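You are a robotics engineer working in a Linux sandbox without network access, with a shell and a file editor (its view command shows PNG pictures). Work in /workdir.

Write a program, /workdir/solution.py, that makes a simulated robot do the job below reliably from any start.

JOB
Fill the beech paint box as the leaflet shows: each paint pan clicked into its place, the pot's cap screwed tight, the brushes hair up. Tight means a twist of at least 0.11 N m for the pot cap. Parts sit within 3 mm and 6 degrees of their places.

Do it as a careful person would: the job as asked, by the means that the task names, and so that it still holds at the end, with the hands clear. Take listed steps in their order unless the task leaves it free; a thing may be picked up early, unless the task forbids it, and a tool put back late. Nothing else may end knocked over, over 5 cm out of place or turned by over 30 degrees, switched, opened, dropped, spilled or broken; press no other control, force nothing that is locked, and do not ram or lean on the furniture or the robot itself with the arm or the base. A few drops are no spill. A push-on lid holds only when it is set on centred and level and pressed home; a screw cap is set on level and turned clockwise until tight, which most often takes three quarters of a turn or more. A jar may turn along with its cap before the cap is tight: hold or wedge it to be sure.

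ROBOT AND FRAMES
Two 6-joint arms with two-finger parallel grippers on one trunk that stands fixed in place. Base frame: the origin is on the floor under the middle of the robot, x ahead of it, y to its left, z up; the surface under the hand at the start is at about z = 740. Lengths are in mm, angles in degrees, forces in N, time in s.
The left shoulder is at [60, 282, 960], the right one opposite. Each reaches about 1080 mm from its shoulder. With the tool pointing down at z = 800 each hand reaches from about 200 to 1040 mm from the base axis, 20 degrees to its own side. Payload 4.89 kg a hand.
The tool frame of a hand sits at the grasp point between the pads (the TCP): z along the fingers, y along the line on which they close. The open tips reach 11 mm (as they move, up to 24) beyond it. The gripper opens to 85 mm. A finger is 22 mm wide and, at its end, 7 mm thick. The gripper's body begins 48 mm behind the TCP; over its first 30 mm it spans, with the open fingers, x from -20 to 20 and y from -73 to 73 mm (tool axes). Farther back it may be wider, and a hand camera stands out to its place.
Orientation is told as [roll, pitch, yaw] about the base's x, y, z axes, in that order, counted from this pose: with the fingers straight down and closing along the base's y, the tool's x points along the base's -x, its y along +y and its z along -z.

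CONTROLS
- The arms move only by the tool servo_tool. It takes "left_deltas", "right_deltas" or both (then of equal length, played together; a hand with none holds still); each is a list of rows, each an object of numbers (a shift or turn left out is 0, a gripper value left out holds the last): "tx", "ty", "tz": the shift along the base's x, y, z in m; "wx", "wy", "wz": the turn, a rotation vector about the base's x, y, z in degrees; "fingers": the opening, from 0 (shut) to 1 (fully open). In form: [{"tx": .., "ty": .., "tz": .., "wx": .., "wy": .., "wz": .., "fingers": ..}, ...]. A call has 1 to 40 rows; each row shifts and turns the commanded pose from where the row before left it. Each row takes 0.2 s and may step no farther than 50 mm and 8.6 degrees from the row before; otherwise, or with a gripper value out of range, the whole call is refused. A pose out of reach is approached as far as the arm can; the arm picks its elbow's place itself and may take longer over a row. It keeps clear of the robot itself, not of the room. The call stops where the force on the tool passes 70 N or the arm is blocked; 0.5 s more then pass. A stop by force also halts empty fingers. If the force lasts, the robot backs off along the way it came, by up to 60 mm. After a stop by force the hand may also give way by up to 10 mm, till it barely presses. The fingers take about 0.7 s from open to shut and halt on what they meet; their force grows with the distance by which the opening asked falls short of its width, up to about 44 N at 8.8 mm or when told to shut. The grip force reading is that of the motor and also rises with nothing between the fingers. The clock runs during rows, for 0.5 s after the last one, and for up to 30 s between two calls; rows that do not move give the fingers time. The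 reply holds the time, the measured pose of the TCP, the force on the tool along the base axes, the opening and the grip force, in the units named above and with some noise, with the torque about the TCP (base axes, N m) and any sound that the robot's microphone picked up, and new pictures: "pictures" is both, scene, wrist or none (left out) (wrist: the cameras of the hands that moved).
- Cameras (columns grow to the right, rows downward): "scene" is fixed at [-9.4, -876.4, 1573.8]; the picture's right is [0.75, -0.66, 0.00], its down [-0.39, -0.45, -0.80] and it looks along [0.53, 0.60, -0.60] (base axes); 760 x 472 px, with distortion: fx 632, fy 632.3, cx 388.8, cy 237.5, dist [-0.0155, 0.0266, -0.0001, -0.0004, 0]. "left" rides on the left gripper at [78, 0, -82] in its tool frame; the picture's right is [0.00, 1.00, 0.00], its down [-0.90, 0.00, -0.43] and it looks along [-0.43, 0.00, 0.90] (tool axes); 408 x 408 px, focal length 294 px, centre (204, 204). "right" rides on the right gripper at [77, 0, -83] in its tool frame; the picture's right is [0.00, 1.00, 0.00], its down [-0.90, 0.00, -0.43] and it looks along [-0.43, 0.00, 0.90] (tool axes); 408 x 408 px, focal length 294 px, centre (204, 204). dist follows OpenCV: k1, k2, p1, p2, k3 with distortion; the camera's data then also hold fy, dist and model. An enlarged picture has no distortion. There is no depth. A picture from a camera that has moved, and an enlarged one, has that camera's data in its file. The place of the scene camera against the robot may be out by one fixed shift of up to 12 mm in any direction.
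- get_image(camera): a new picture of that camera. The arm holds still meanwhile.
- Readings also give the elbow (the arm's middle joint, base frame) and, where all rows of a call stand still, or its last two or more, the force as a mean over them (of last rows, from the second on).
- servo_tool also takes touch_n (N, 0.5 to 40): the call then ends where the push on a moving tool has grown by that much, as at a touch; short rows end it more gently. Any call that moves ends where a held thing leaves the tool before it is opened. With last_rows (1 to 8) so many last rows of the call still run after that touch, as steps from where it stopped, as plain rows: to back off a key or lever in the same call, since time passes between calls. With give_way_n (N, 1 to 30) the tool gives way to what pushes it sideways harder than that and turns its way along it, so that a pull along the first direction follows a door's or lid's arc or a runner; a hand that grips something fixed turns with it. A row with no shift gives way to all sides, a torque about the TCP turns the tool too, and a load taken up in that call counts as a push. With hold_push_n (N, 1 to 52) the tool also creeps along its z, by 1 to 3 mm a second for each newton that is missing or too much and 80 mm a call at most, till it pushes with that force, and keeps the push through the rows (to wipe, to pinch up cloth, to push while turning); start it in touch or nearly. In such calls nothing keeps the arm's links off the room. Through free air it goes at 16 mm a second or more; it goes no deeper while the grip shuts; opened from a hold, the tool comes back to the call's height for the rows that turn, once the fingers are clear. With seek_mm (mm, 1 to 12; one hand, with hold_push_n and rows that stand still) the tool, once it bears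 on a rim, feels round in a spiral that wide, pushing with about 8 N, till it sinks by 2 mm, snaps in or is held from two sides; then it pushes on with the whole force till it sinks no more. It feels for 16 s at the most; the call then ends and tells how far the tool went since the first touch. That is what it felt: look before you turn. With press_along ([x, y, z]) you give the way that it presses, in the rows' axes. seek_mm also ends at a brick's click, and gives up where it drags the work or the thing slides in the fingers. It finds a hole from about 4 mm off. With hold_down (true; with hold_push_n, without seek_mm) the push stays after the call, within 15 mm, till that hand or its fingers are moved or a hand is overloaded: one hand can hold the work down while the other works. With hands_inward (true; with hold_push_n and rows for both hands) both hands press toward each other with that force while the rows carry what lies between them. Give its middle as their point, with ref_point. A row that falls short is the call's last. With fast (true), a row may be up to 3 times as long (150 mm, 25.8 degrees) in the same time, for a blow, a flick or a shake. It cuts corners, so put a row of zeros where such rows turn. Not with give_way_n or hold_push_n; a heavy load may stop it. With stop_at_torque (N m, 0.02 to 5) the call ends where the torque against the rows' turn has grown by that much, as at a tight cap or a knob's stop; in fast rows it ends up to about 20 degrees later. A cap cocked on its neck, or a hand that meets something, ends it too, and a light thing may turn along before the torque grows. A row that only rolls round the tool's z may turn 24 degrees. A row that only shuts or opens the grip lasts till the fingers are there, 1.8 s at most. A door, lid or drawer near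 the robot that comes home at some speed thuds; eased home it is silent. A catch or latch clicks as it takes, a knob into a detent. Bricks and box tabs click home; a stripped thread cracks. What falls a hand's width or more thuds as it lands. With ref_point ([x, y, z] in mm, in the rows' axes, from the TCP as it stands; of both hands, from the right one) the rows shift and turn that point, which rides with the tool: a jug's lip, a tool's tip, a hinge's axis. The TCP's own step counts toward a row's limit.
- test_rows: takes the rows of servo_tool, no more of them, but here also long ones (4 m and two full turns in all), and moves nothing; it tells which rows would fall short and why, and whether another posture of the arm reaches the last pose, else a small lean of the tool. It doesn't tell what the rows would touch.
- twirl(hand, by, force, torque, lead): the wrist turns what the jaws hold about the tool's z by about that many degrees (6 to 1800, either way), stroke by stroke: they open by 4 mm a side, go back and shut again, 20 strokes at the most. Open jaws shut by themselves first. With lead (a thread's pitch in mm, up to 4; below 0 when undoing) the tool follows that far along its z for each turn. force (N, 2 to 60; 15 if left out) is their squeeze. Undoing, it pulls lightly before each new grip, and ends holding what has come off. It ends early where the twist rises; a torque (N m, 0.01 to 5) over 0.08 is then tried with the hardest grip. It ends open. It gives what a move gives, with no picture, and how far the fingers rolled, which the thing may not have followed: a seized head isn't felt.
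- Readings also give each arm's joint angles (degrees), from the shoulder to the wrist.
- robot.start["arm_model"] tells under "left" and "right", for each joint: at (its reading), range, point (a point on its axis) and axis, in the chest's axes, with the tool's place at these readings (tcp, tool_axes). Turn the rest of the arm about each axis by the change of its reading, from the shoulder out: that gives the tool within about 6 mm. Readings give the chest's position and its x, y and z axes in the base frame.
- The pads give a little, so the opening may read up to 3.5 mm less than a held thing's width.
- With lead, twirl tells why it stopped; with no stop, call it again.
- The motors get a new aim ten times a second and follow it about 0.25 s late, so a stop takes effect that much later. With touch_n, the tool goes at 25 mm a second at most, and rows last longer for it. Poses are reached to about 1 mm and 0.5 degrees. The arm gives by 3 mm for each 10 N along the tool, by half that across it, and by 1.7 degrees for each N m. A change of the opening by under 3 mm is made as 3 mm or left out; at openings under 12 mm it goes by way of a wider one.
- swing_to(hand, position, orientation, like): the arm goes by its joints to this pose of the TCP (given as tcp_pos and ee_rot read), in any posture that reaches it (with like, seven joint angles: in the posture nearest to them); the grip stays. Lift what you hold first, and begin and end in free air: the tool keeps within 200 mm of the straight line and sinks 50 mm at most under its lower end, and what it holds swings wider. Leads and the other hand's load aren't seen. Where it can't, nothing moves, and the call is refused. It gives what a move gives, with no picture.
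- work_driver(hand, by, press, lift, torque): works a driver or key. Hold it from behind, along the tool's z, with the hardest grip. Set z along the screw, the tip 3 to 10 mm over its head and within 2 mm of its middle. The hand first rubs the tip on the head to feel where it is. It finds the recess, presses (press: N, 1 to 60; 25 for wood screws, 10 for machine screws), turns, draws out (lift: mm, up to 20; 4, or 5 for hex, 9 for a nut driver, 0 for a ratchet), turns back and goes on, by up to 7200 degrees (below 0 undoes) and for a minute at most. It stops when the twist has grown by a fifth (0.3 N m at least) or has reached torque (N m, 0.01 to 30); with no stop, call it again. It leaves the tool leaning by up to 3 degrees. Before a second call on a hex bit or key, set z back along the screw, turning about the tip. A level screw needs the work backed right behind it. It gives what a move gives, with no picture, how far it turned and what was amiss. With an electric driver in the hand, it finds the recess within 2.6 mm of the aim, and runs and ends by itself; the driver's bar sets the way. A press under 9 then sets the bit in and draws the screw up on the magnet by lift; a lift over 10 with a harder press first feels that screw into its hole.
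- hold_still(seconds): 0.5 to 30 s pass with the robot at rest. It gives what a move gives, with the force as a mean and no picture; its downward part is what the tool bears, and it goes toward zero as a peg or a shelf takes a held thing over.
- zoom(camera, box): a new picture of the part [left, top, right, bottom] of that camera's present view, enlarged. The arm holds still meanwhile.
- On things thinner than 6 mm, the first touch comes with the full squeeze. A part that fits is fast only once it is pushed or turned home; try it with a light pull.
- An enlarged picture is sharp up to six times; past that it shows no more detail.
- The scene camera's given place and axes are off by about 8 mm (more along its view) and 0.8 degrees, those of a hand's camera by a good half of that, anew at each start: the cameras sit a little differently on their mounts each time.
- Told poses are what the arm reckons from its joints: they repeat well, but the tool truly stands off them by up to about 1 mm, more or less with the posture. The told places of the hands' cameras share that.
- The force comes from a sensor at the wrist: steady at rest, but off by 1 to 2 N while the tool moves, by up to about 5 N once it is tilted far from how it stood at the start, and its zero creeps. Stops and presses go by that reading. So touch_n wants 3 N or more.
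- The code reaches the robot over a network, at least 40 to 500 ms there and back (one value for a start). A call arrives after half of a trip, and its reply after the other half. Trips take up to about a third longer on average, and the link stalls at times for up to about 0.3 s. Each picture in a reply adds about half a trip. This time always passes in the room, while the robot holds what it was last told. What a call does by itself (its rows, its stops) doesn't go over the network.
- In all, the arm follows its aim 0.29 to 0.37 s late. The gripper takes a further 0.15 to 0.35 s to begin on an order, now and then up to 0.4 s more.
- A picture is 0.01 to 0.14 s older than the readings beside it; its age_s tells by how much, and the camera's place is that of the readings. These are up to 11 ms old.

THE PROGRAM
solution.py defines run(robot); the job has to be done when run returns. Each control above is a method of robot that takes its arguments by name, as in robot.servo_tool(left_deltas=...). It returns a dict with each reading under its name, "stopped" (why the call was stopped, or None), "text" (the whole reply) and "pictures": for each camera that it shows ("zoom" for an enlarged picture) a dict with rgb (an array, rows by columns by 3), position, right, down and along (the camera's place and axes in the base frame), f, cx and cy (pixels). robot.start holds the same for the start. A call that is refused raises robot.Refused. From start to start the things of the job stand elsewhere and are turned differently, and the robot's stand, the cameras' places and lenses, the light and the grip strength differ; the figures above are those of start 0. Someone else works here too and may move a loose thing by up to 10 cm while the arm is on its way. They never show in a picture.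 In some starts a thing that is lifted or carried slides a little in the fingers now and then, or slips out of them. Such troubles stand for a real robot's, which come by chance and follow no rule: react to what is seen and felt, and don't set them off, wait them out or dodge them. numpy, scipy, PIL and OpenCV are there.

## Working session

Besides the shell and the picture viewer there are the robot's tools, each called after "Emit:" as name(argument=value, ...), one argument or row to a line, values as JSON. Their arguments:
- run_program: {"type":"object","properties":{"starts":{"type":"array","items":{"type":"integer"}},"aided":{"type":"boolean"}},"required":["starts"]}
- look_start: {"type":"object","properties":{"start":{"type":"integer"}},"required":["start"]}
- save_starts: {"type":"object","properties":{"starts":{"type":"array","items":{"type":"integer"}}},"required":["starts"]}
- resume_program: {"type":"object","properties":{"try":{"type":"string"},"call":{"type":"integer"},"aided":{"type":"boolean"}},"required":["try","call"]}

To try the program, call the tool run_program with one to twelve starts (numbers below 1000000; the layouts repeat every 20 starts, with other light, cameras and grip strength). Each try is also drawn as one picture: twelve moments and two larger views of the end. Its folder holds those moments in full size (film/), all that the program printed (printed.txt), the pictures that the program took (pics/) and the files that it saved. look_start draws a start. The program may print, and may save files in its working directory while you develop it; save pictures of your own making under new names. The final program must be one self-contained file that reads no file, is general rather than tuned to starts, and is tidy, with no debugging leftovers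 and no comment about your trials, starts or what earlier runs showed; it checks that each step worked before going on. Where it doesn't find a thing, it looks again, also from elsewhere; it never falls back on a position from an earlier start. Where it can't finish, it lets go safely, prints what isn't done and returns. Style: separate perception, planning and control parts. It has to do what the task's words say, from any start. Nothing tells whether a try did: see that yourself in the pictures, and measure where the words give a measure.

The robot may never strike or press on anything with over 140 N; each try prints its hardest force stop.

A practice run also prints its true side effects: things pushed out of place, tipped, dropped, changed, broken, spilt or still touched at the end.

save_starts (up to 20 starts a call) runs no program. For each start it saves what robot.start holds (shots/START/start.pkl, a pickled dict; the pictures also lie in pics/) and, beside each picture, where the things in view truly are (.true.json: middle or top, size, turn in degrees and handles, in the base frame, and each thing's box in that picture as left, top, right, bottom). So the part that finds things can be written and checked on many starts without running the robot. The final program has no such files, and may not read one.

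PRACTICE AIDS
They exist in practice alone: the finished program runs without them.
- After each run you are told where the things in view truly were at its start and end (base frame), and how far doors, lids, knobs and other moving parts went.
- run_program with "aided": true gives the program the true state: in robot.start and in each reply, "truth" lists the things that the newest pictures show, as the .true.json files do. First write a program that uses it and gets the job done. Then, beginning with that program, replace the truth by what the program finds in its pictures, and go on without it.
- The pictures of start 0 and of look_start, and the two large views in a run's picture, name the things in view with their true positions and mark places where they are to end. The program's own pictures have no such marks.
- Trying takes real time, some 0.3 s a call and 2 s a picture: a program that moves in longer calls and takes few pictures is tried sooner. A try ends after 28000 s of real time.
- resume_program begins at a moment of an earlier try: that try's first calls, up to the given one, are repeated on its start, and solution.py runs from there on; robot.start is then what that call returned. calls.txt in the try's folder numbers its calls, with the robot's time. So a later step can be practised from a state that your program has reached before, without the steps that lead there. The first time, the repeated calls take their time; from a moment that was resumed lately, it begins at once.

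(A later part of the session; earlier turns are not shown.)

Emit:
run_program(
  starts=[11,26,30,33,27,28,29,32,34,35],
  aided=true,
)

```text
start 11: the program ran to its end; ended at 800 s after 560 calls; force stops 0; side effects: none; picture: runs/024_start11/film.png
truly, at the start (base frame, mm): beech paint box middle [603.0, 132.0, 763.0], turned -84.0 degrees; red paintbrush middle [563.0, -161.0, 756.0], turned 155.0 degrees; green paintbrush middle [608.0, -178.0, 756.0], turned -21.0 degrees; mixing dish middle [463.0, 40.0, 748.0], turned 10.0 degrees; square water pot middle [480.0, -47.0, 762.0], turned 147.0 degrees; block eraser middle [817.0, -128.0, 748.0], turned 95.0 degrees; yellow paint pan middle [549.0, 578.0, 745.0], turned -137.0 degrees; orange paint pan middle [770.0, 571.0, 745.0], turned -135.0 degrees; red paint pan middle [511.0, 466.0, 745.0], turned 59.0 degrees; pink paint pan middle [398.0, 89.0, 745.0], turned -163.0 degrees; purple paint pan middle [492.0, 302.0, 745.0], turned 63.0 degrees; blue paint pan middle [353.0, 462.0, 745.0], turned 136.0 degrees; teal paint pan middle [611.0, 458.0, 745.0], turned 70.0 degrees; green paint pan middle [642.0, 306.0, 745.0], turned 88.0 degrees; beige paint pan middle [739.0, 508.0, 745.0], turned 116.0 degrees; brown paint pan middle [582.0, 390.0, 745.0], turned 90.0 degrees
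truly, at the end (base frame, mm): beech paint box middle [603.0, 132.0, 763.0], turned -85.0 degrees; red paintbrush middle [652.0, 240.0, 829.0], turned -14.0 degrees; green paintbrush middle [657.0, 197.0, 828.0], turned 123.0 degrees; mixing dish middle [575.0, 46.0, 763.0], turned 12.0 degrees; square water pot middle [645.0, 52.0, 770.0], turned -175.0 degrees; block eraser middle [661.0, 141.0, 763.0], turned 96.0 degrees; yellow paint pan middle [603.0, 233.0, 766.0], turned 95.0 degrees; orange paint pan middle [606.0, 210.0, 766.0], turned -85.0 degrees; red paint pan middle [608.0, 188.0, 766.0], turned 95.0 degrees; pink paint pan middle [610.0, 165.0, 766.0], turned -85.0 degrees; purple paint pan middle [612.0, 143.0, 766.0], turned 95.0 degrees; blue paint pan middle [614.0, 120.0, 766.0], turned 95.0 degrees; teal paint pan middle [549.0, 228.0, 766.0], turned 96.0 degrees; green paint pan middle [551.0, 205.0, 766.0], turned 95.0 degrees; beige paint pan middle [553.0, 183.0, 766.0], turned 95.0 degrees; brown paint pan middle [555.0, 160.0, 766.0], turned 95.0 degrees
The paint box is filled.
VmHWM: 294324 kB cpu 63.933787295 clock 799.7 pics 267

start 26: the program ran to its end; ended at 823 s after 598 calls; force stops 0; side effects: none; picture: runs/024_start26/film.png
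truly, at the start (base frame, mm): beech paint box middle [429.0, 57.0, 763.0], turned 179.0 degrees; red paintbrush middle [524.0, -135.0, 756.0], turned 155.0 degrees; green paintbrush middle [569.0, -153.0, 756.0], turned -21.0 degrees; mixing dish middle [426.0, -257.0, 748.0], turned 99.0 degrees; square water pot middle [656.0, -21.0, 762.0], turned -23.0 degrees; block eraser middle [652.0, -253.0, 748.0], turned 25.0 degrees; yellow paint pan middle [559.0, 179.0, 745.0], turned -99.0 degrees; orange paint pan middle [436.0, 202.0, 745.0], turned -84.0 degrees; red paint pan middle [456.0, 508.0, 745.0], turned 53.0 degrees; pink paint pan middle [459.0, 338.0, 745.0], turned -24.0 degrees; purple paint pan middle [511.0, 207.0, 745.0], turned -91.0 degrees; blue paint pan middle [623.0, 462.0, 745.0], turned -144.0 degrees; teal paint pan middle [642.0, 325.0, 745.0], turned 100.0 degrees; green paint pan middle [697.0, 289.0, 745.0], turned 126.0 degrees; beige paint pan middle [798.0, 534.0, 745.0], turned 17.0 degrees; brown paint pan middle [562.0, 269.0, 745.0], turned 36.0 degrees
truly, at the end (base frame, mm): beech paint box middle [391.0, 76.0, 763.0], turned 177.0 degrees; red paintbrush middle [491.0, 11.0, 829.0], turned 123.0 degrees; green paintbrush middle [448.0, 13.0, 828.0], turned 106.0 degrees; mixing dish middle [310.0, 115.0, 763.0], turned 114.0 degrees; square water pot middle [307.0, 46.0, 770.0], turned -3.0 degrees; block eraser middle [392.0, 17.0, 763.0], turned -3.0 degrees; yellow paint pan middle [491.0, 60.0, 766.0], turned 177.0 degrees; orange paint pan middle [469.0, 61.0, 766.0], turned -3.0 degrees; red paint pan middle [446.0, 62.0, 766.0], turned -3.0 degrees; pink paint pan middle [423.0, 63.0, 766.0], turned -3.0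 degrees; purple paint pan middle [401.0, 65.0, 766.0], turned 177.0 degrees; blue paint pan middle [378.0, 66.0, 766.0], turned 177.0 degrees; teal paint pan middle [494.0, 115.0, 766.0], turned -3.0 degrees; green paint pan middle [471.0, 116.0, 766.0], turned 177.0 degrees; beige paint pan middle [449.0, 117.0, 766.0], turned -3.0 degrees; brown paint pan middle [426.0, 118.0, 766.0], turned -3.0 degrees
The paint box is filled.
VmHWM: 296712 kB cpu 70.204857724 clock 822.7 pics 283

start 30: the program ran to its end; ended at 804 s after 594 calls; force stops 0; side effects: none; picture: runs/024_start30/film.png
truly, at the start (base frame, mm): beech paint box middle [688.0, -22.0, 763.0], turned -93.0 degrees; red paintbrush middle [636.0, -286.0, 756.0], turned 150.0 degrees; green paintbrush middle [680.0, -307.0, 756.0], turned -26.0 degrees; mixing dish middle [489.0, -358.0, 748.0], turned 84.0 degrees; square water pot middle [548.0, -26.0, 762.0], turned -117.0 degrees; block eraser middle [673.0, -442.0, 748.0], turned -50.0 degrees; yellow paint pan middle [475.0, 205.0, 745.0], turned 24.0 degrees; orange paint pan middle [489.0, 43.0, 745.0], turned -33.0 degrees; red paint pan middle [845.0, 381.0, 745.0], turned -119.0 degrees; pink paint pan middle [661.0, 196.0, 745.0], turned 83.0 degrees; purple paint pan middle [453.0, 329.0, 745.0], turned -136.0 degrees; blue paint pan middle [650.0, 462.0, 745.0], turned -140.0 degrees; teal paint pan middle [745.0, 194.0, 745.0], turned 145.0 degrees; green paint pan middle [586.0, 279.0, 745.0], turned -66.0 degrees; beige paint pan middle [650.0, 264.0, 745.0], turned 165.0 degrees; brown paint pan middle [626.0, 151.0, 745.0], turned 11.0 degrees
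truly, at the end (base frame, mm): beech paint box middle [688.0, -22.0, 763.0], turned -93.0 degrees; red paintbrush middle [752.0, 79.0, 829.0], turned -61.0 degrees; green paintbrush middle [750.0, 35.0, 828.0], turned 77.0 degrees; mixing dish middle [649.0, -103.0, 763.0], turned 149.0 degrees; square water pot middle [719.0, -106.0, 770.0], turned -94.0 degrees; block eraser middle [747.0, -20.0, 763.0], turned -92.0 degrees; yellow paint pan middle [703.0, 79.0, 766.0], turned 87.0 degrees; orange paint pan middle [702.0, 56.0, 766.0], turned -92.0 degrees; red paint pan middle [701.0, 33.0, 766.0], turned -93.0 degrees; pink paint pan middle [700.0, 11.0, 766.0], turned 87.0 degrees; purple paint pan middle [699.0, -12.0, 766.0], turned -93.0 degrees; blue paint pan middle [698.0, -35.0, 766.0], turned 87.0 degrees; teal paint pan middle [648.0, 81.0, 766.0], turned 87.0 degrees; green paint pan middle [647.0, 59.0, 766.0], turned -93.0 degrees; beige paint pan middle [646.0, 36.0, 766.0], turned 87.0 degrees; brown paint pan middle [645.0, 13.0, 766.0], turned 87.0 degrees
The teal pan: it slid in the fingers.
The brown pan: it slid in the fingers.
The paint box is filled.
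VmHWM: 294176 kB cpu 65.002782106 clock 804.4 pics 262

start 33: the program ran to its end; ended at 752 s after 577 calls; force stops 0; side effects: none; picture: runs/024_start33/film.png
truly, at the start (base frame, mm): beech paint box middle [674.0, -70.0, 763.0], turned -78.0 degrees; red paintbrush middle [697.0, -317.0, 756.0], turned 180.0 degrees; green paintbrush middle [746.0, -314.0, 756.0], turned 4.0 degrees; mixing dish middle [634.0, -407.0, 748.0], turned -88.0 degrees; square water pot middle [482.0, -296.0, 762.0], turned -145.0 degrees; block eraser middle [655.0, -479.0, 748.0], turned 63.0 degrees; yellow paint pan middle [687.0, 109.0, 745.0], turned 105.0 degrees; orange paint pan middle [933.0, 156.0, 745.0], turned 119.0 degrees; red paint pan middle [510.0, 61.0, 745.0], turned 34.0 degrees; pink paint pan middle [516.0, 130.0, 745.0], turned 95.0 degrees; purple paint pan middle [900.0, 207.0, 745.0], turned -80.0 degrees; blue paint pan middle [514.0, -81.0, 745.0], turned -178.0 degrees; teal paint pan middle [614.0, 113.0, 745.0], turned 137.0 degrees; green paint pan middle [783.0, 339.0, 745.0], turned 43.0 degrees; beige paint pan middle [480.0, -28.0, 745.0], turned -25.0 degrees; brown paint pan middle [810.0, -53.0, 745.0], turned -172.0 degrees
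truly, at the end (base frame, mm): beech paint box middle [674.0, -70.0, 763.0], turned -78.0 degrees; red paintbrush middle [711.0, 43.0, 829.0], turned -26.0 degrees; mixing dish middle [656.0, -159.0, 763.0], turned -90.0 degrees; square water pot middle [725.0, -144.0, 770.0], turned -168.0 degrees; block eraser middle [730.0, -54.0, 763.0], turned 102.0 degrees; yellow paint pan middle [663.0, 31.0, 766.0], turned 102.0 degrees; orange paint pan middle [668.0, 9.0, 766.0], turned 102.0 degrees; red paint pan middle [673.0, -14.0, 766.0], turned 102.0 degrees; pink paint pan middle [677.0, -36.0, 766.0], turned 102.0 degrees; purple paint pan middle [682.0, -58.0, 766.0], turned -78.0 degrees; blue paint pan middle [687.0, -80.0, 766.0], turned 102.0 degrees; teal paint pan middle [609.0, 19.0, 766.0], turned 102.0 degrees; green paint pan middle [614.0, -3.0, 766.0], turned 102.0 degrees; brown paint pan middle [623.0, -47.0, 766.0], turned 102.0 degrees; grey paint pan middle [628.0, -69.0, 766.0], turned 102.0 degrees; black paint pan middle [633.0, -92.0, 766.0], turned -78.0 degrees
The green pan: it slid in the fingers.
The cap: it slid in the fingers.
The paint box is filled.
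VmHWM: 294260 kB cpu 65.082264597 clock 752.0 pics 258

start 27: the program ran to its end; ended at 766 s after 526 calls; force stops 0; side effects: none; picture: runs/024_start27/film.png
truly, at the start (base frame, mm): beech paint box middle [464.0, 70.0, 763.0], turned -5.0 degrees; red paintbrush middle [565.0, -165.0, 756.0], turned 160.0 degrees; green paintbrush middle [612.0, -178.0, 756.0], turned -15.0 degrees; mixing dish middle [650.0, 31.0, 748.0], turned 140.0 degrees; square water pot middle [462.0, -216.0, 762.0], turned 37.0 degrees; block eraser middle [676.0, -154.0, 748.0], turned -60.0 degrees; yellow paint pan middle [541.0, 501.0, 745.0], turned 126.0 degrees; orange paint pan middle [379.0, 305.0, 745.0], turned -1.0 degrees; red paint pan middle [623.0, 341.0, 745.0], turned 74.0 degrees; pink paint pan middle [626.0, 467.0, 745.0], turned 30.0 degrees; purple paint pan middle [638.0, 610.0, 745.0], turned 167.0 degrees; blue paint pan middle [596.0, 253.0, 745.0], turned 10.0 degrees; teal paint pan middle [700.0, 244.0, 745.0], turned -14.0 degrees; green paint pan middle [425.0, 463.0, 745.0], turned -126.0 degrees; beige paint pan middle [483.0, 375.0, 745.0], turned 124.0 degrees; brown paint pan middle [506.0, 566.0, 745.0], turned -114.0 degrees
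truly, at the end (base frame, mm): beech paint box middle [463.0, 71.0, 763.0], turned -5.0 degrees; red paintbrush middle [365.0, 140.0, 829.0], turned -174.0 degrees; green paintbrush middle [409.0, 136.0, 828.0], turned 164.0 degrees; mixing dish middle [542.0, 28.0, 763.0], turned 140.0 degrees; square water pot middle [549.0, 99.0, 770.0], turned 84.0 degrees; block eraser middle [464.0, 130.0, 763.0], turned -5.0 degrees; yellow paint pan middle [363.0, 90.0, 766.0], turned 175.0 degrees; orange paint pan middle [386.0, 88.0, 766.0], turned -5.0 degrees; red paint pan middle [408.0, 86.0, 766.0], turned -5.0 degrees; pink paint pan middle [431.0, 84.0, 766.0], turned -5.0 degrees; purple paint pan middle [453.0, 83.0, 766.0], turned 175.0 degrees; blue paint pan middle [476.0, 81.0, 766.0], turned -5.0 degrees; teal paint pan middle [358.0, 36.0, 766.0], turned -5.0 degrees; green paint pan middle [381.0, 34.0, 766.0], turned 175.0 degrees; beige paint pan middle [403.0, 32.0, 766.0], turned -5.0 degrees; brown paint pan middle [426.0, 30.0, 766.0], turned 175.0 degrees
The paint box is filled.
VmHWM: 293564 kB cpu 60.19183325 clock 766.0 pics 246

start 28: the program ran to its end; ended at 1028 s after 597 calls; force stops 0; side effects: none; picture: runs/024_start28/film.png
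truly, at the start (base frame, mm): beech paint box middle [487.0, -84.0, 763.0], turned -91.0 degrees; red paintbrush middle [589.0, -330.0, 756.0], turned -178.0 degrees; green paintbrush middle [638.0, -325.0, 756.0], turned 6.0 degrees; mixing dish middle [698.0, -228.0, 748.0], turned -5.0 degrees; square water pot middle [481.0, -325.0, 762.0], turned 21.0 degrees; block eraser middle [694.0, -309.0, 748.0], turned 169.0 degrees; yellow paint pan middle [643.0, 153.0, 745.0], turned -16.0 degrees; orange paint pan middle [496.0, 174.0, 745.0], turned -170.0 degrees; red paint pan middle [633.0, 250.0, 745.0], turned 160.0 degrees; pink paint pan middle [686.0, 113.0, 745.0], turned 172.0 degrees; purple paint pan middle [693.0, 52.0, 745.0], turned 43.0 degrees; blue paint pan middle [441.0, 338.0, 745.0], turned 180.0 degrees; teal paint pan middle [557.0, 124.0, 745.0], turned 143.0 degrees; green paint pan middle [708.0, 371.0, 745.0], turned 30.0 degrees; beige paint pan middle [463.0, 118.0, 745.0], turned -43.0 degrees; brown paint pan middle [617.0, 42.0, 745.0], turned 134.0 degrees
truly, at the end (base frame, mm): beech paint box middle [489.0, -83.0, 763.0], turned -91.0 degrees; red paintbrush middle [551.0, 18.0, 829.0], turned -80.0 degrees; green paintbrush middle [550.0, -24.0, 828.0], turned 158.0 degrees; mixing dish middle [451.0, -165.0, 763.0], turned 20.0 degrees; square water pot middle [521.0, -167.0, 770.0], turned -3.0 degrees; block eraser middle [547.0, -81.0, 763.0], turned -92.0 degrees; yellow paint pan middle [502.0, 18.0, 766.0], turned -91.0 degrees; orange paint pan middle [501.0, -5.0, 766.0], turned 89.0 degrees; red paint pan middle [501.0, -28.0, 766.0], turned 89.0 degrees; pink paint pan middle [500.0, -51.0, 766.0], turned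 88.0 degrees; purple paint pan middle [499.0, -73.0, 766.0], turned 88.0 degrees; blue paint pan middle [499.0, -96.0, 766.0], turned 88.0 degrees; teal paint pan middle [447.0, 19.0, 766.0], turned 89.0 degrees; green paint pan middle [446.0, -4.0, 766.0], turned -92.0 degrees; beige paint pan middle [446.0, -26.0, 766.0], turned -91.0 degrees; brown paint pan middle [445.0, -49.0, 766.0], turned 89.0 degrees
The green pan: it slipped out of the fingers.
The brown pan: it slid in the fingers.
The paint box is filled.
VmHWM: 294380 kB cpu 85.127628574 clock 1028.1 pics 277

start 29: the program ran to its end; ended at 839 s after 636 calls; force stops 0; side effects: none; picture: runs/024_start29/film.png
truly, at the start (base frame, mm): beech paint box middle [668.0, 107.0, 763.0], turned -18.0 degrees; red paintbrush middle [715.0, -122.0, 756.0], turned 165.0 degrees; green paintbrush middle [763.0, -131.0, 756.0], turned -11.0 degrees; mixing dish middle [575.0, -85.0, 748.0], turned 133.0 degrees; square water pot middle [469.0, -278.0, 762.0], turned 125.0 degrees; block eraser middle [565.0, -168.0, 748.0], turned -38.0 degrees; yellow paint pan middle [585.0, 487.0, 745.0], turned 51.0 degrees; orange paint pan middle [719.0, 416.0, 745.0], turned 137.0 degrees; red paint pan middle [530.0, 258.0, 745.0], turned 100.0 degrees; pink paint pan middle [681.0, 328.0, 745.0], turned -173.0 degrees; purple paint pan middle [665.0, 600.0, 745.0], turned 89.0 degrees; blue paint pan middle [789.0, 261.0, 745.0], turned 6.0 degrees; teal paint pan middle [654.0, 253.0, 745.0], turned 103.0 degrees; green paint pan middle [551.0, 333.0, 745.0], turned -120.0 degrees; beige paint pan middle [641.0, 498.0, 745.0], turned 51.0 degrees; brown paint pan middle [888.0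, 388.0, 745.0], turned 28.0 degrees
truly, at the end (base frame, mm): beech paint box middle [581.0, 98.0, 763.0], turned -18.0 degrees; red paintbrush middle [501.0, 186.0, 829.0], turned 14.0 degrees; green paintbrush middle [542.0, 173.0, 828.0], turned 153.0 degrees; mixing dish middle [650.0, 39.0, 763.0], turned 141.0 degrees; square water pot middle [671.0, 106.0, 770.0], turned 162.0 degrees; block eraser middle [595.0, 155.0, 763.0], turned -17.0 degrees; yellow paint pan middle [488.0, 139.0, 766.0], turned -18.0 degrees; orange paint pan middle [510.0, 132.0, 766.0], turned 162.0 degrees; red paint pan middle [531.0, 125.0, 766.0], turned 162.0 degrees; pink paint pan middle [553.0, 118.0, 766.0], turned 162.0 degrees; purple paint pan middle [575.0, 111.0, 766.0], turned -18.0 degrees; blue paint pan middle [596.0, 105.0, 766.0], turned -18.0 degrees; teal paint pan middle [471.0, 87.0, 766.0], turned 162.0 degrees; green paint pan middle [493.0, 80.0, 766.0], turned 162.0 degrees; beige paint pan middle [515.0, 73.0, 766.0], turned -17.0 degrees; brown paint pan middle [536.0, 66.0, 766.0], turned -18.0 degrees
Trying again, as the box has been moved.
The paint box is filled.
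VmHWM: 293096 kB cpu 75.17926262 clock 838.9 pics 303

start 32: the program ran to its end; ended at 1400 s after 778 calls; force stops 0; side effects: none; picture: runs/024_start32/film.png
truly, at the start (base frame, mm): beech paint box middle [444.0, 8.0, 763.0], turned -7.0 degrees; red paintbrush middle [683.0, -117.0, 756.0], turned -170.0 degrees; green paintbrush middle [730.0, -105.0, 756.0], turned 14.0 degrees; mixing dish middle [834.0, -273.0, 748.0], turned -3.0 degrees; square water pot middle [434.0, -241.0, 762.0], turned 65.0 degrees; block eraser middle [475.0, -368.0, 748.0], turned -94.0 degrees; yellow paint pan middle [459.0, 305.0, 745.0], turned -10.0 degrees; orange paint pan middle [603.0, 456.0, 745.0], turned 69.0 degrees; red paint pan middle [763.0, 447.0, 745.0], turned 29.0 degrees; pink paint pan middle [667.0, 35.0, 745.0], turned 18.0 degrees; purple paint pan middle [745.0, 265.0, 745.0], turned 88.0 degrees; blue paint pan middle [468.0, 409.0, 745.0], turned 86.0 degrees; teal paint pan middle [689.0, 399.0, 745.0], turned 160.0 degrees; green paint pan middle [570.0, 179.0, 745.0], turned 39.0 degrees; beige paint pan middle [496.0, 461.0, 745.0], turned 91.0 degrees; brown paint pan middle [584.0, 256.0, 745.0], turned -130.0 degrees
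truly, at the end (base frame, mm): beech paint box middle [430.0, 101.0, 763.0], turned -5.0 degrees; mixing dish middle [509.0, 58.0, 763.0], turned 19.0 degrees; square water pot middle [516.0, 128.0, 770.0], turned 85.0 degrees; block eraser middle [432.0, 159.0, 763.0], turned -5.0 degrees; orange paint pan middle [353.0, 119.0, 766.0], turned -5.0 degrees; red paint pan middle [375.0, 117.0, 766.0], turned -5.0 degrees; pink paint pan middle [398.0, 115.0, 766.0], turned -5.0 degrees; purple paint pan middle [421.0, 113.0, 766.0], turned -5.0 degrees; blue paint pan middle [443.0, 111.0, 766.0], turned -5.0 degrees; teal paint pan middle [325.0, 66.0, 766.0], turned 175.0 degrees; green paint pan middle [348.0, 64.0, 766.0], turned -5.0 degrees; beige paint pan middle [370.0, 62.0, 766.0], turned -5.0 degrees; brown paint pan middle [393.0, 60.0, 766.0], turned 175.0 degrees; grey paint pan middle [416.0, 58.0, 766.0], turned 175.0 degrees; black paint pan middle [438.0, 56.0, 766.0], turned -5.0 degrees; pot cap middle [516.0, 128.0, 789.0], turned 153.0 degrees
Trying again, as the box has been moved.
The orange pan: it slid in the fingers.
The teal pan: it slipped out of the fingers.
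The teal pan: it slipped out of the fingers.
The green pan: it slid in the fingers.
The green pan: it slipped out of the fingers.
The eraser: it slid in the fingers.
The cap: it slid in the fingers.
The paint box is filled.
VmHWM: 294880 kB cpu 144.886281385 clock 1400.0 pics 365

start 34: the program ran to its end; ended at 745 s after 586 calls; force stops 0; side effects: none; picture: runs/024_start34/film.png
truly, at the start (base frame, mm): beech paint box middle [714.0, 13.0, 763.0], turned -92.0 degrees; red paintbrush middle [636.0, -216.0, 756.0], turned 168.0 degrees; green paintbrush middle [684.0, -223.0, 756.0], turned -8.0 degrees; mixing dish middle [550.0, 6.0, 748.0], turned -41.0 degrees; square water pot middle [720.0, -421.0, 762.0], turned -94.0 degrees; block eraser middle [539.0, -77.0, 748.0], turned -76.0 degrees; yellow paint pan middle [728.0, 322.0, 745.0], turned 151.0 degrees; orange paint pan middle [626.0, 223.0, 745.0], turned -12.0 degrees; red paint pan middle [747.0, 427.0, 745.0], turned -138.0 degrees; pink paint pan middle [800.0, 366.0, 745.0], turned 67.0 degrees; purple paint pan middle [811.0, 272.0, 745.0], turned 136.0 degrees; blue paint pan middle [827.0, 30.0, 745.0], turned -178.0 degrees; teal paint pan middle [709.0, 489.0, 745.0], turned -78.0 degrees; green paint pan middle [708.0, 194.0, 745.0], turned -155.0 degrees; beige paint pan middle [599.0, 92.0, 745.0], turned -79.0 degrees; brown paint pan middle [837.0, 105.0, 745.0], turned 42.0 degrees
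truly, at the end (base frame, mm): beech paint box middle [715.0, 12.0, 763.0], turned -92.0 degrees; red paintbrush middle [778.0, 113.0, 829.0], turned -21.0 degrees; green paintbrush middle [777.0, 70.0, 828.0], turned 117.0 degrees; mixing dish middle [677.0, -69.0, 764.0], turned -56.0 degrees; square water pot middle [747.0, -71.0, 770.0], turned -92.0 degrees; block eraser middle [774.0, 14.0, 763.0], turned -92.0 degrees; yellow paint pan middle [730.0, 113.0, 766.0], turned 88.0 degrees; orange paint pan middle [729.0, 90.0, 766.0], turned -93.0 degrees; red paint pan middle [728.0, 68.0, 766.0], turned -92.0 degrees; pink paint pan middle [727.0, 45.0, 766.0], turned 88.0 degrees; purple paint pan middle [726.0, 22.0, 766.0], turned 88.0 degrees; blue paint pan middle [725.0, 0.0, 766.0], turned -92.0 degrees; teal paint pan middle [675.0, 115.0, 766.0], turned -92.0 degrees; green paint pan middle [674.0, 92.0, 766.0], turned -92.0 degrees; beige paint pan middle [673.0, 70.0, 766.0], turned -92.0 degrees; brown paint pan middle [672.0, 47.0, 766.0], turned 88.0 degrees
The red pan: the fingers did not get hold of it.
The paint box is filled.
VmHWM: 294424 kB cpu 87.954275789 clock 744.7 pics 273

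start 35: the program ran to its end; ended at 988 s after 563 calls; force stops 0; side effects: none; picture: runs/024_start35/film.png
truly, at the start (base frame, mm): beech paint box middle [737.0, -70.0, 763.0], turned -90.0 degrees; red paintbrush middle [797.0, -369.0, 756.0], turned -168.0 degrees; green paintbrush middle [843.0, -356.0, 756.0], turned 17.0 degrees; mixing dish middle [717.0, -412.0, 748.0], turned 139.0 degrees; square water pot middle [628.0, -320.0, 762.0], turned 1.0 degrees; block eraser middle [571.0, -192.0, 748.0], turned -162.0 degrees; yellow paint pan middle [592.0, 309.0, 745.0], turned 171.0 degrees; orange paint pan middle [604.0, 28.0, 745.0], turned 89.0 degrees; red paint pan middle [779.0, 258.0, 745.0], turned -60.0 degrees; pink paint pan middle [707.0, 124.0, 745.0], turned 78.0 degrees; purple paint pan middle [525.0, 110.0, 745.0], turned -87.0 degrees; blue paint pan middle [655.0, 280.0, 745.0], turned -132.0 degrees; teal paint pan middle [636.0, 155.0, 745.0], turned 135.0 degrees; green paint pan middle [466.0, 247.0, 745.0], turned 175.0 degrees; beige paint pan middle [878.0, 221.0, 745.0], turned -44.0 degrees; brown paint pan middle [818.0, 119.0, 745.0], turned 24.0 degrees
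truly, at the end (base frame, mm): beech paint box middle [737.0, -70.0, 763.0], turned -90.0 degrees; green paintbrush middle [797.0, -10.0, 828.0], turned 120.0 degrees; mixing dish middle [702.0, -153.0, 763.0], turned 143.0 degrees; square water pot middle [772.0, -152.0, 770.0], turned 0.0 degrees; block eraser middle [796.0, -65.0, 763.0], turned -90.0 degrees; yellow paint pan middle [748.0, 31.0, 766.0], turned 90.0 degrees; orange paint pan middle [748.0, 8.0, 766.0], turned 90.0 degrees; red paint pan middle [748.0, -14.0, 766.0], turned -90.0 degrees; pink paint pan middle [748.0, -37.0, 766.0], turned 90.0 degrees; purple paint pan middle [748.0, -60.0, 766.0], turned -90.0 degrees; blue paint pan middle [748.0, -82.0, 766.0], turned -90.0 degrees; teal paint pan middle [693.0, 31.0, 766.0], turned 90.0 degrees; green paint pan middle [693.0, 9.0, 766.0], turned 90.0 degrees; beige paint pan middle [693.0, -14.0, 766.0], turned -90.0 degrees; brown paint pan middle [693.0, -37.0, 766.0], turned 90.0 degrees; grey paint pan middle [693.0, -60.0, 766.0], turned 90.0 degrees
The paint box is filled.
VmHWM: 294068 kB cpu 62.683264126 clock 987.4 pics 258
```

```bash
cd /workdir; grep -n -E "find_box|view_box|after touch|checkpoint 1" runs/024_start26/log.txt | head -30 | cut -c1-130; echo; grep -n -B8 -A12 "TROUBLE" runs/024_start34/log.txt | grep -v judge | cut -c1-200
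```

```text
1:[27s p8] find_box 0.66 [428.  54. 740.   0.   0. 180.]
3:[33s p11] view_box 0.95 [-4.89 -0.06  4.14 -0.03  0.18 -0.5 ]
4:[37s p14] view_box 0.99 [-0.59 -1.    5.55  0.2   0.06 -0.41]
5:[42s p17] view_box 0.97 [-0.1   0.31  4.75  0.17 -0.16 -0.31]
6:[45s p20] view_box 0.94 [ 2.16 -6.48  3.88  0.11 -0.22 -0.43]
7:[49s p23] view_box 0.89 [ 1.5  -4.96  4.73  0.09 -0.03 -0.35]
9:[57s p25] after touch 0.98 947 [-0.38  0.04 -0.26  0.04 -0.15  0.  ]
11:[65s p28] view_box 0.88 [  1.55   0.26 -10.19  -0.05  -0.21  -0.47]
12:[68s p31] view_box 0.88 [-1.47 -7.99 -6.63 -0.04 -0.32 -0.26]
13:[72s p34] view_box 0.92 [ 8.13 -4.18 -6.79  0.14 -0.47 -0.19]
14:[76s p37] view_box 0.91 [ 4.05  6.01 -8.09  0.28  0.11 -0.31]
15:[81s p40] view_box 0.95 [-6.67  3.12 -8.4  -0.15  0.23 -0.32]
17:[89s p42] after touch 0.99 1016 [-0.26 -0.33  0.09 -0.25  0.    0.03]
50:[138s p72] checkpoint 114 yellow pan
69:[168s p83] checkpoint 138 orange pan
92:[210s p95] checkpoint 169 red pan
105:[233s p102] checkpoint 187 pink pan
320:[652s p221] view_box 0.6 [ 36.33 -18.39  -1.28   0.06  -1.45  -2.4 ]
321:[657s p224] view_box 0.36 [ 32.72 -16.98   4.44  -1.21  -0.96  -3.29]
322:[662s p227] view_box 0.27 [26.77 -7.8  12.28  1.87  0.14 -2.42]
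323:[689s p235] find_box 0.56 [388.   74.  740.3   0.    0.  175. ]
324:[697s p238] view_box 0.9 [-3.   -1.46 -0.42  0.03 -0.07  2.16]
325:[700s p241] view_box 0.95 [-2.76 -1.52 -0.4  -0.04 -0.06  2.16]
326:[704s p244] view_box 0.84 [-3.03 -1.18 -0.73  0.19  0.    2.15]
327:[709s p247] view_box 0.79 [-2.89 -1.39 -0.58  0.2  -0.01  2.13]
332:[733s p251] view_box 0.97 [-0.19 -0.47 -0.15 -0.14  0.02  0.11]
333:[738s p254] view_box 0.92 [-0.48 -0.27 -0.59 -0.08 -0.13  0.1 ]
334:[743s p257] view_box 0.85 [-0.1  -0.31 -0.61  0.18 -0.02  0.04]
350:[782s p268] view_box 0.93 [ 0.06  0.28 -0.2  -0.14  0.18 -0.15]
351:[786s p271] view_box 0.91 [ 0.4   0.3  -0.59 -0.4   0.11 -0.18]

82-[174s p93] miss [ 0.46  0.01  6.83  0.18  0.03 -0.3 ]
83-[176s p93] touch at 1.9 [0.16 0.21] [728.4, 91.6, 791.5] [-0.2, -0.2, -92.6] F [0.2, -0.3, 1.4] M [0.01, 0.03, 0.02] gap 29.9 37.1 | stopped in row 4 (left hand): the force on the tool changed by a
84-[178s p93] press 0.5 [728.6, 91.5, 790.1] [-0.1, -0.2, -92.6] F [-0.4, -0.5, -0.6] M [0.01, 0.0, 0.04] gap 29.9 36.6 | stopped in row 8 (left hand): the force on the tool changed by as much snap
85-[180s p94] seated 0.94 182 [-0.46 -0.12  0.14  0.04  0.8  -0.35] [0.41 0.14 0.87]
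86-[180s p94] checkpoint 163 red pan
87-[180s p94] plan red pan left True [  0.    0.   28.4   0.  180.    0. ] 30 [726.92  68.46 766.59]
88-[185s p95] lying red pan 0.84 [ 0.15  0.28  0.49 -0.01 -0.15 -0.01]
89-[190s p95] gripped [747.5, 426.8, 768.8] [-0.2, 0.0, 41.6] F [0.6, -0.2, 0.1] M [0.01, 0.08, 0.01] gap 0.0 30.0 |  
90:[193s p95] TROUBLE red pan the fingers did not get hold of it
91-[196s p98] view_box 0.96 [-0.3   0.58 -0.01  0.13  0.15 -0.04]
92-[196s p98] find red pan [747.27 427.44 758.09] 105
98-[206s p101] locate red pan evidence 271 [660.25 423.77 746.95] up [ 0.02 -0.    1.  ]
```

View /workdir/runs/024_start32/film.png

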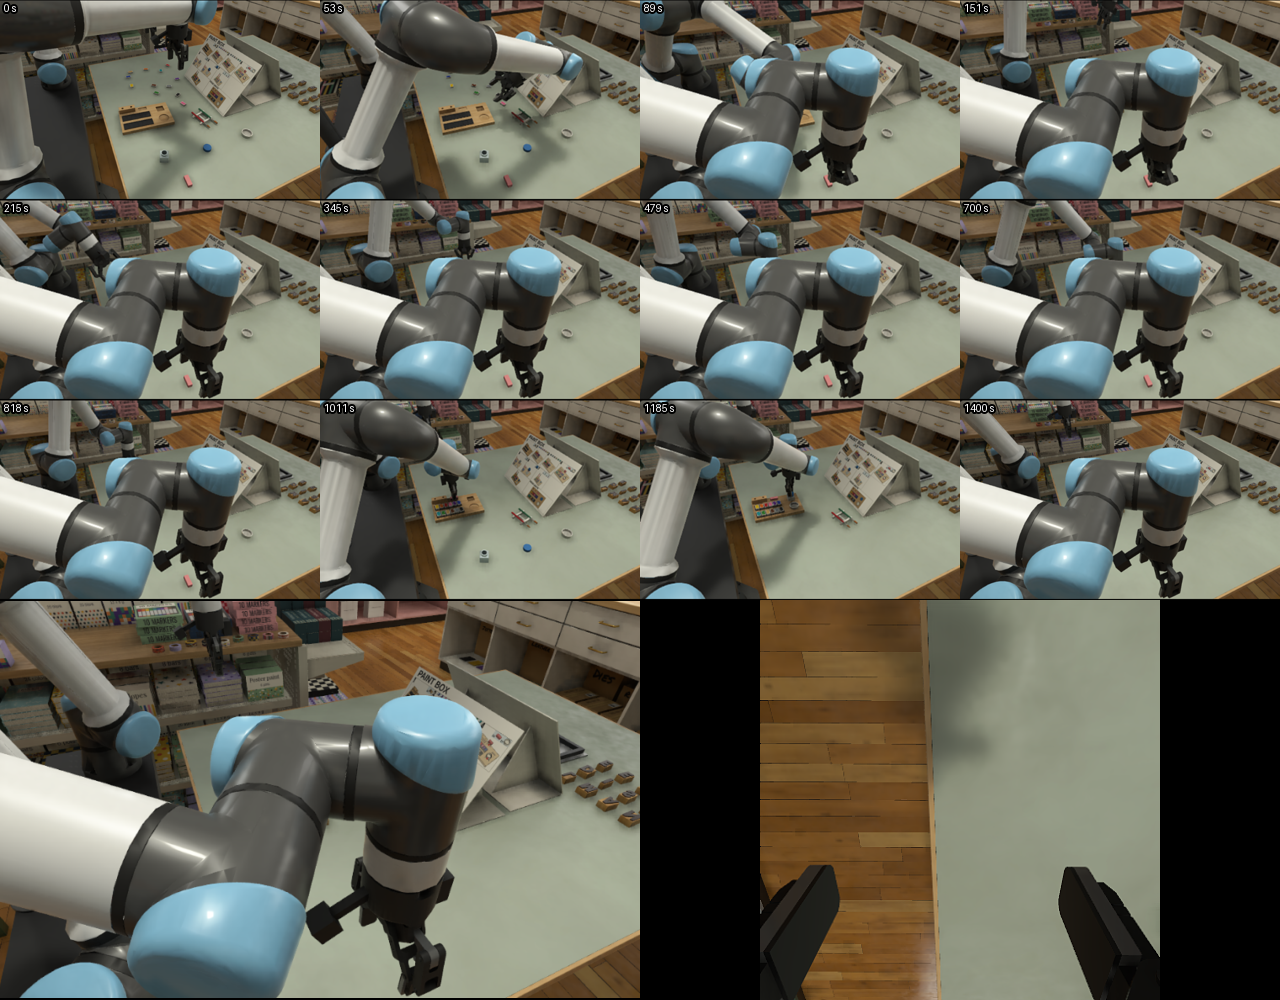

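```bash
cd /workdir; ls; ls dev; cat dev/build.sh; wc -l dev/p*.py solution.py; ls runs | tail -20
```

```text
__pycache__
dev
dev_bak_014
pics
runs
shots
solution.py
start0
viz
_res.py
base.py
boxfit.pkl
build.sh
cols.pkl
debug.py
e.py
ed.py
exp1.py
exp2.py
exp3.py
exp4.py
exp5.py
exp6.py
exp7.py
eye0.pkl
fitbox.py
kin.py
lib.py
mont.py
old1
ortho.py
p0_geometry.py
p1_shapes.py
p2_perception.py
p3_scene.py
p4_planning.py
p5_control.py
p6_job.py
resume.py
show.py
t1.py
t10.py
t11.py
t12.py
t13.py
t14.py
t15.py
t16.py
t17.py
t18.py
t19.py
t2.py
t20.py
t21.py
t22.py
t23.py
t24.py
t25.py
t26.py
t27.py
t28.py
t29.py
t3.py
t30.py
t31.py
t32.py
t33.py
t4.py
t40.py
t41.py
t42.py
t5.py
t50.py
t51.py
t52.py
t53.py
t54.py
t55.py
t56.py
t57.py
t6.py
t60.py
t61.py
t62.py
t63.py
t64.py
t65.py
t66.py
t67.py
t68.py
t7.py
t8.py
t9.py
#!/bin/bash
# build.sh [extra files...]: concatenates the parts (and extras) into solution.py
cd /workdir; cat dev/p[0-9]_*.py "$@" > solution.py; python3 -m py_compile solution.py && wc -l solution.py
   254 dev/p0_geometry.py
   227 dev/p1_shapes.py
   324 dev/p2_perception.py
   341 dev/p3_scene.py
   541 dev/p4_planning.py
   397 dev/p5_control.py
   402 dev/p6_job.py
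  2561 solution.py
  5047 total
023_start18
023_start20
023_start21
023_start22
023_start23
023_start24
023_start25
023_start26
023_start30
023_start33
024_start11
024_start26
024_start27
024_start28
024_start29
024_start30
024_start32
024_start33
024_start34
024_start35
```

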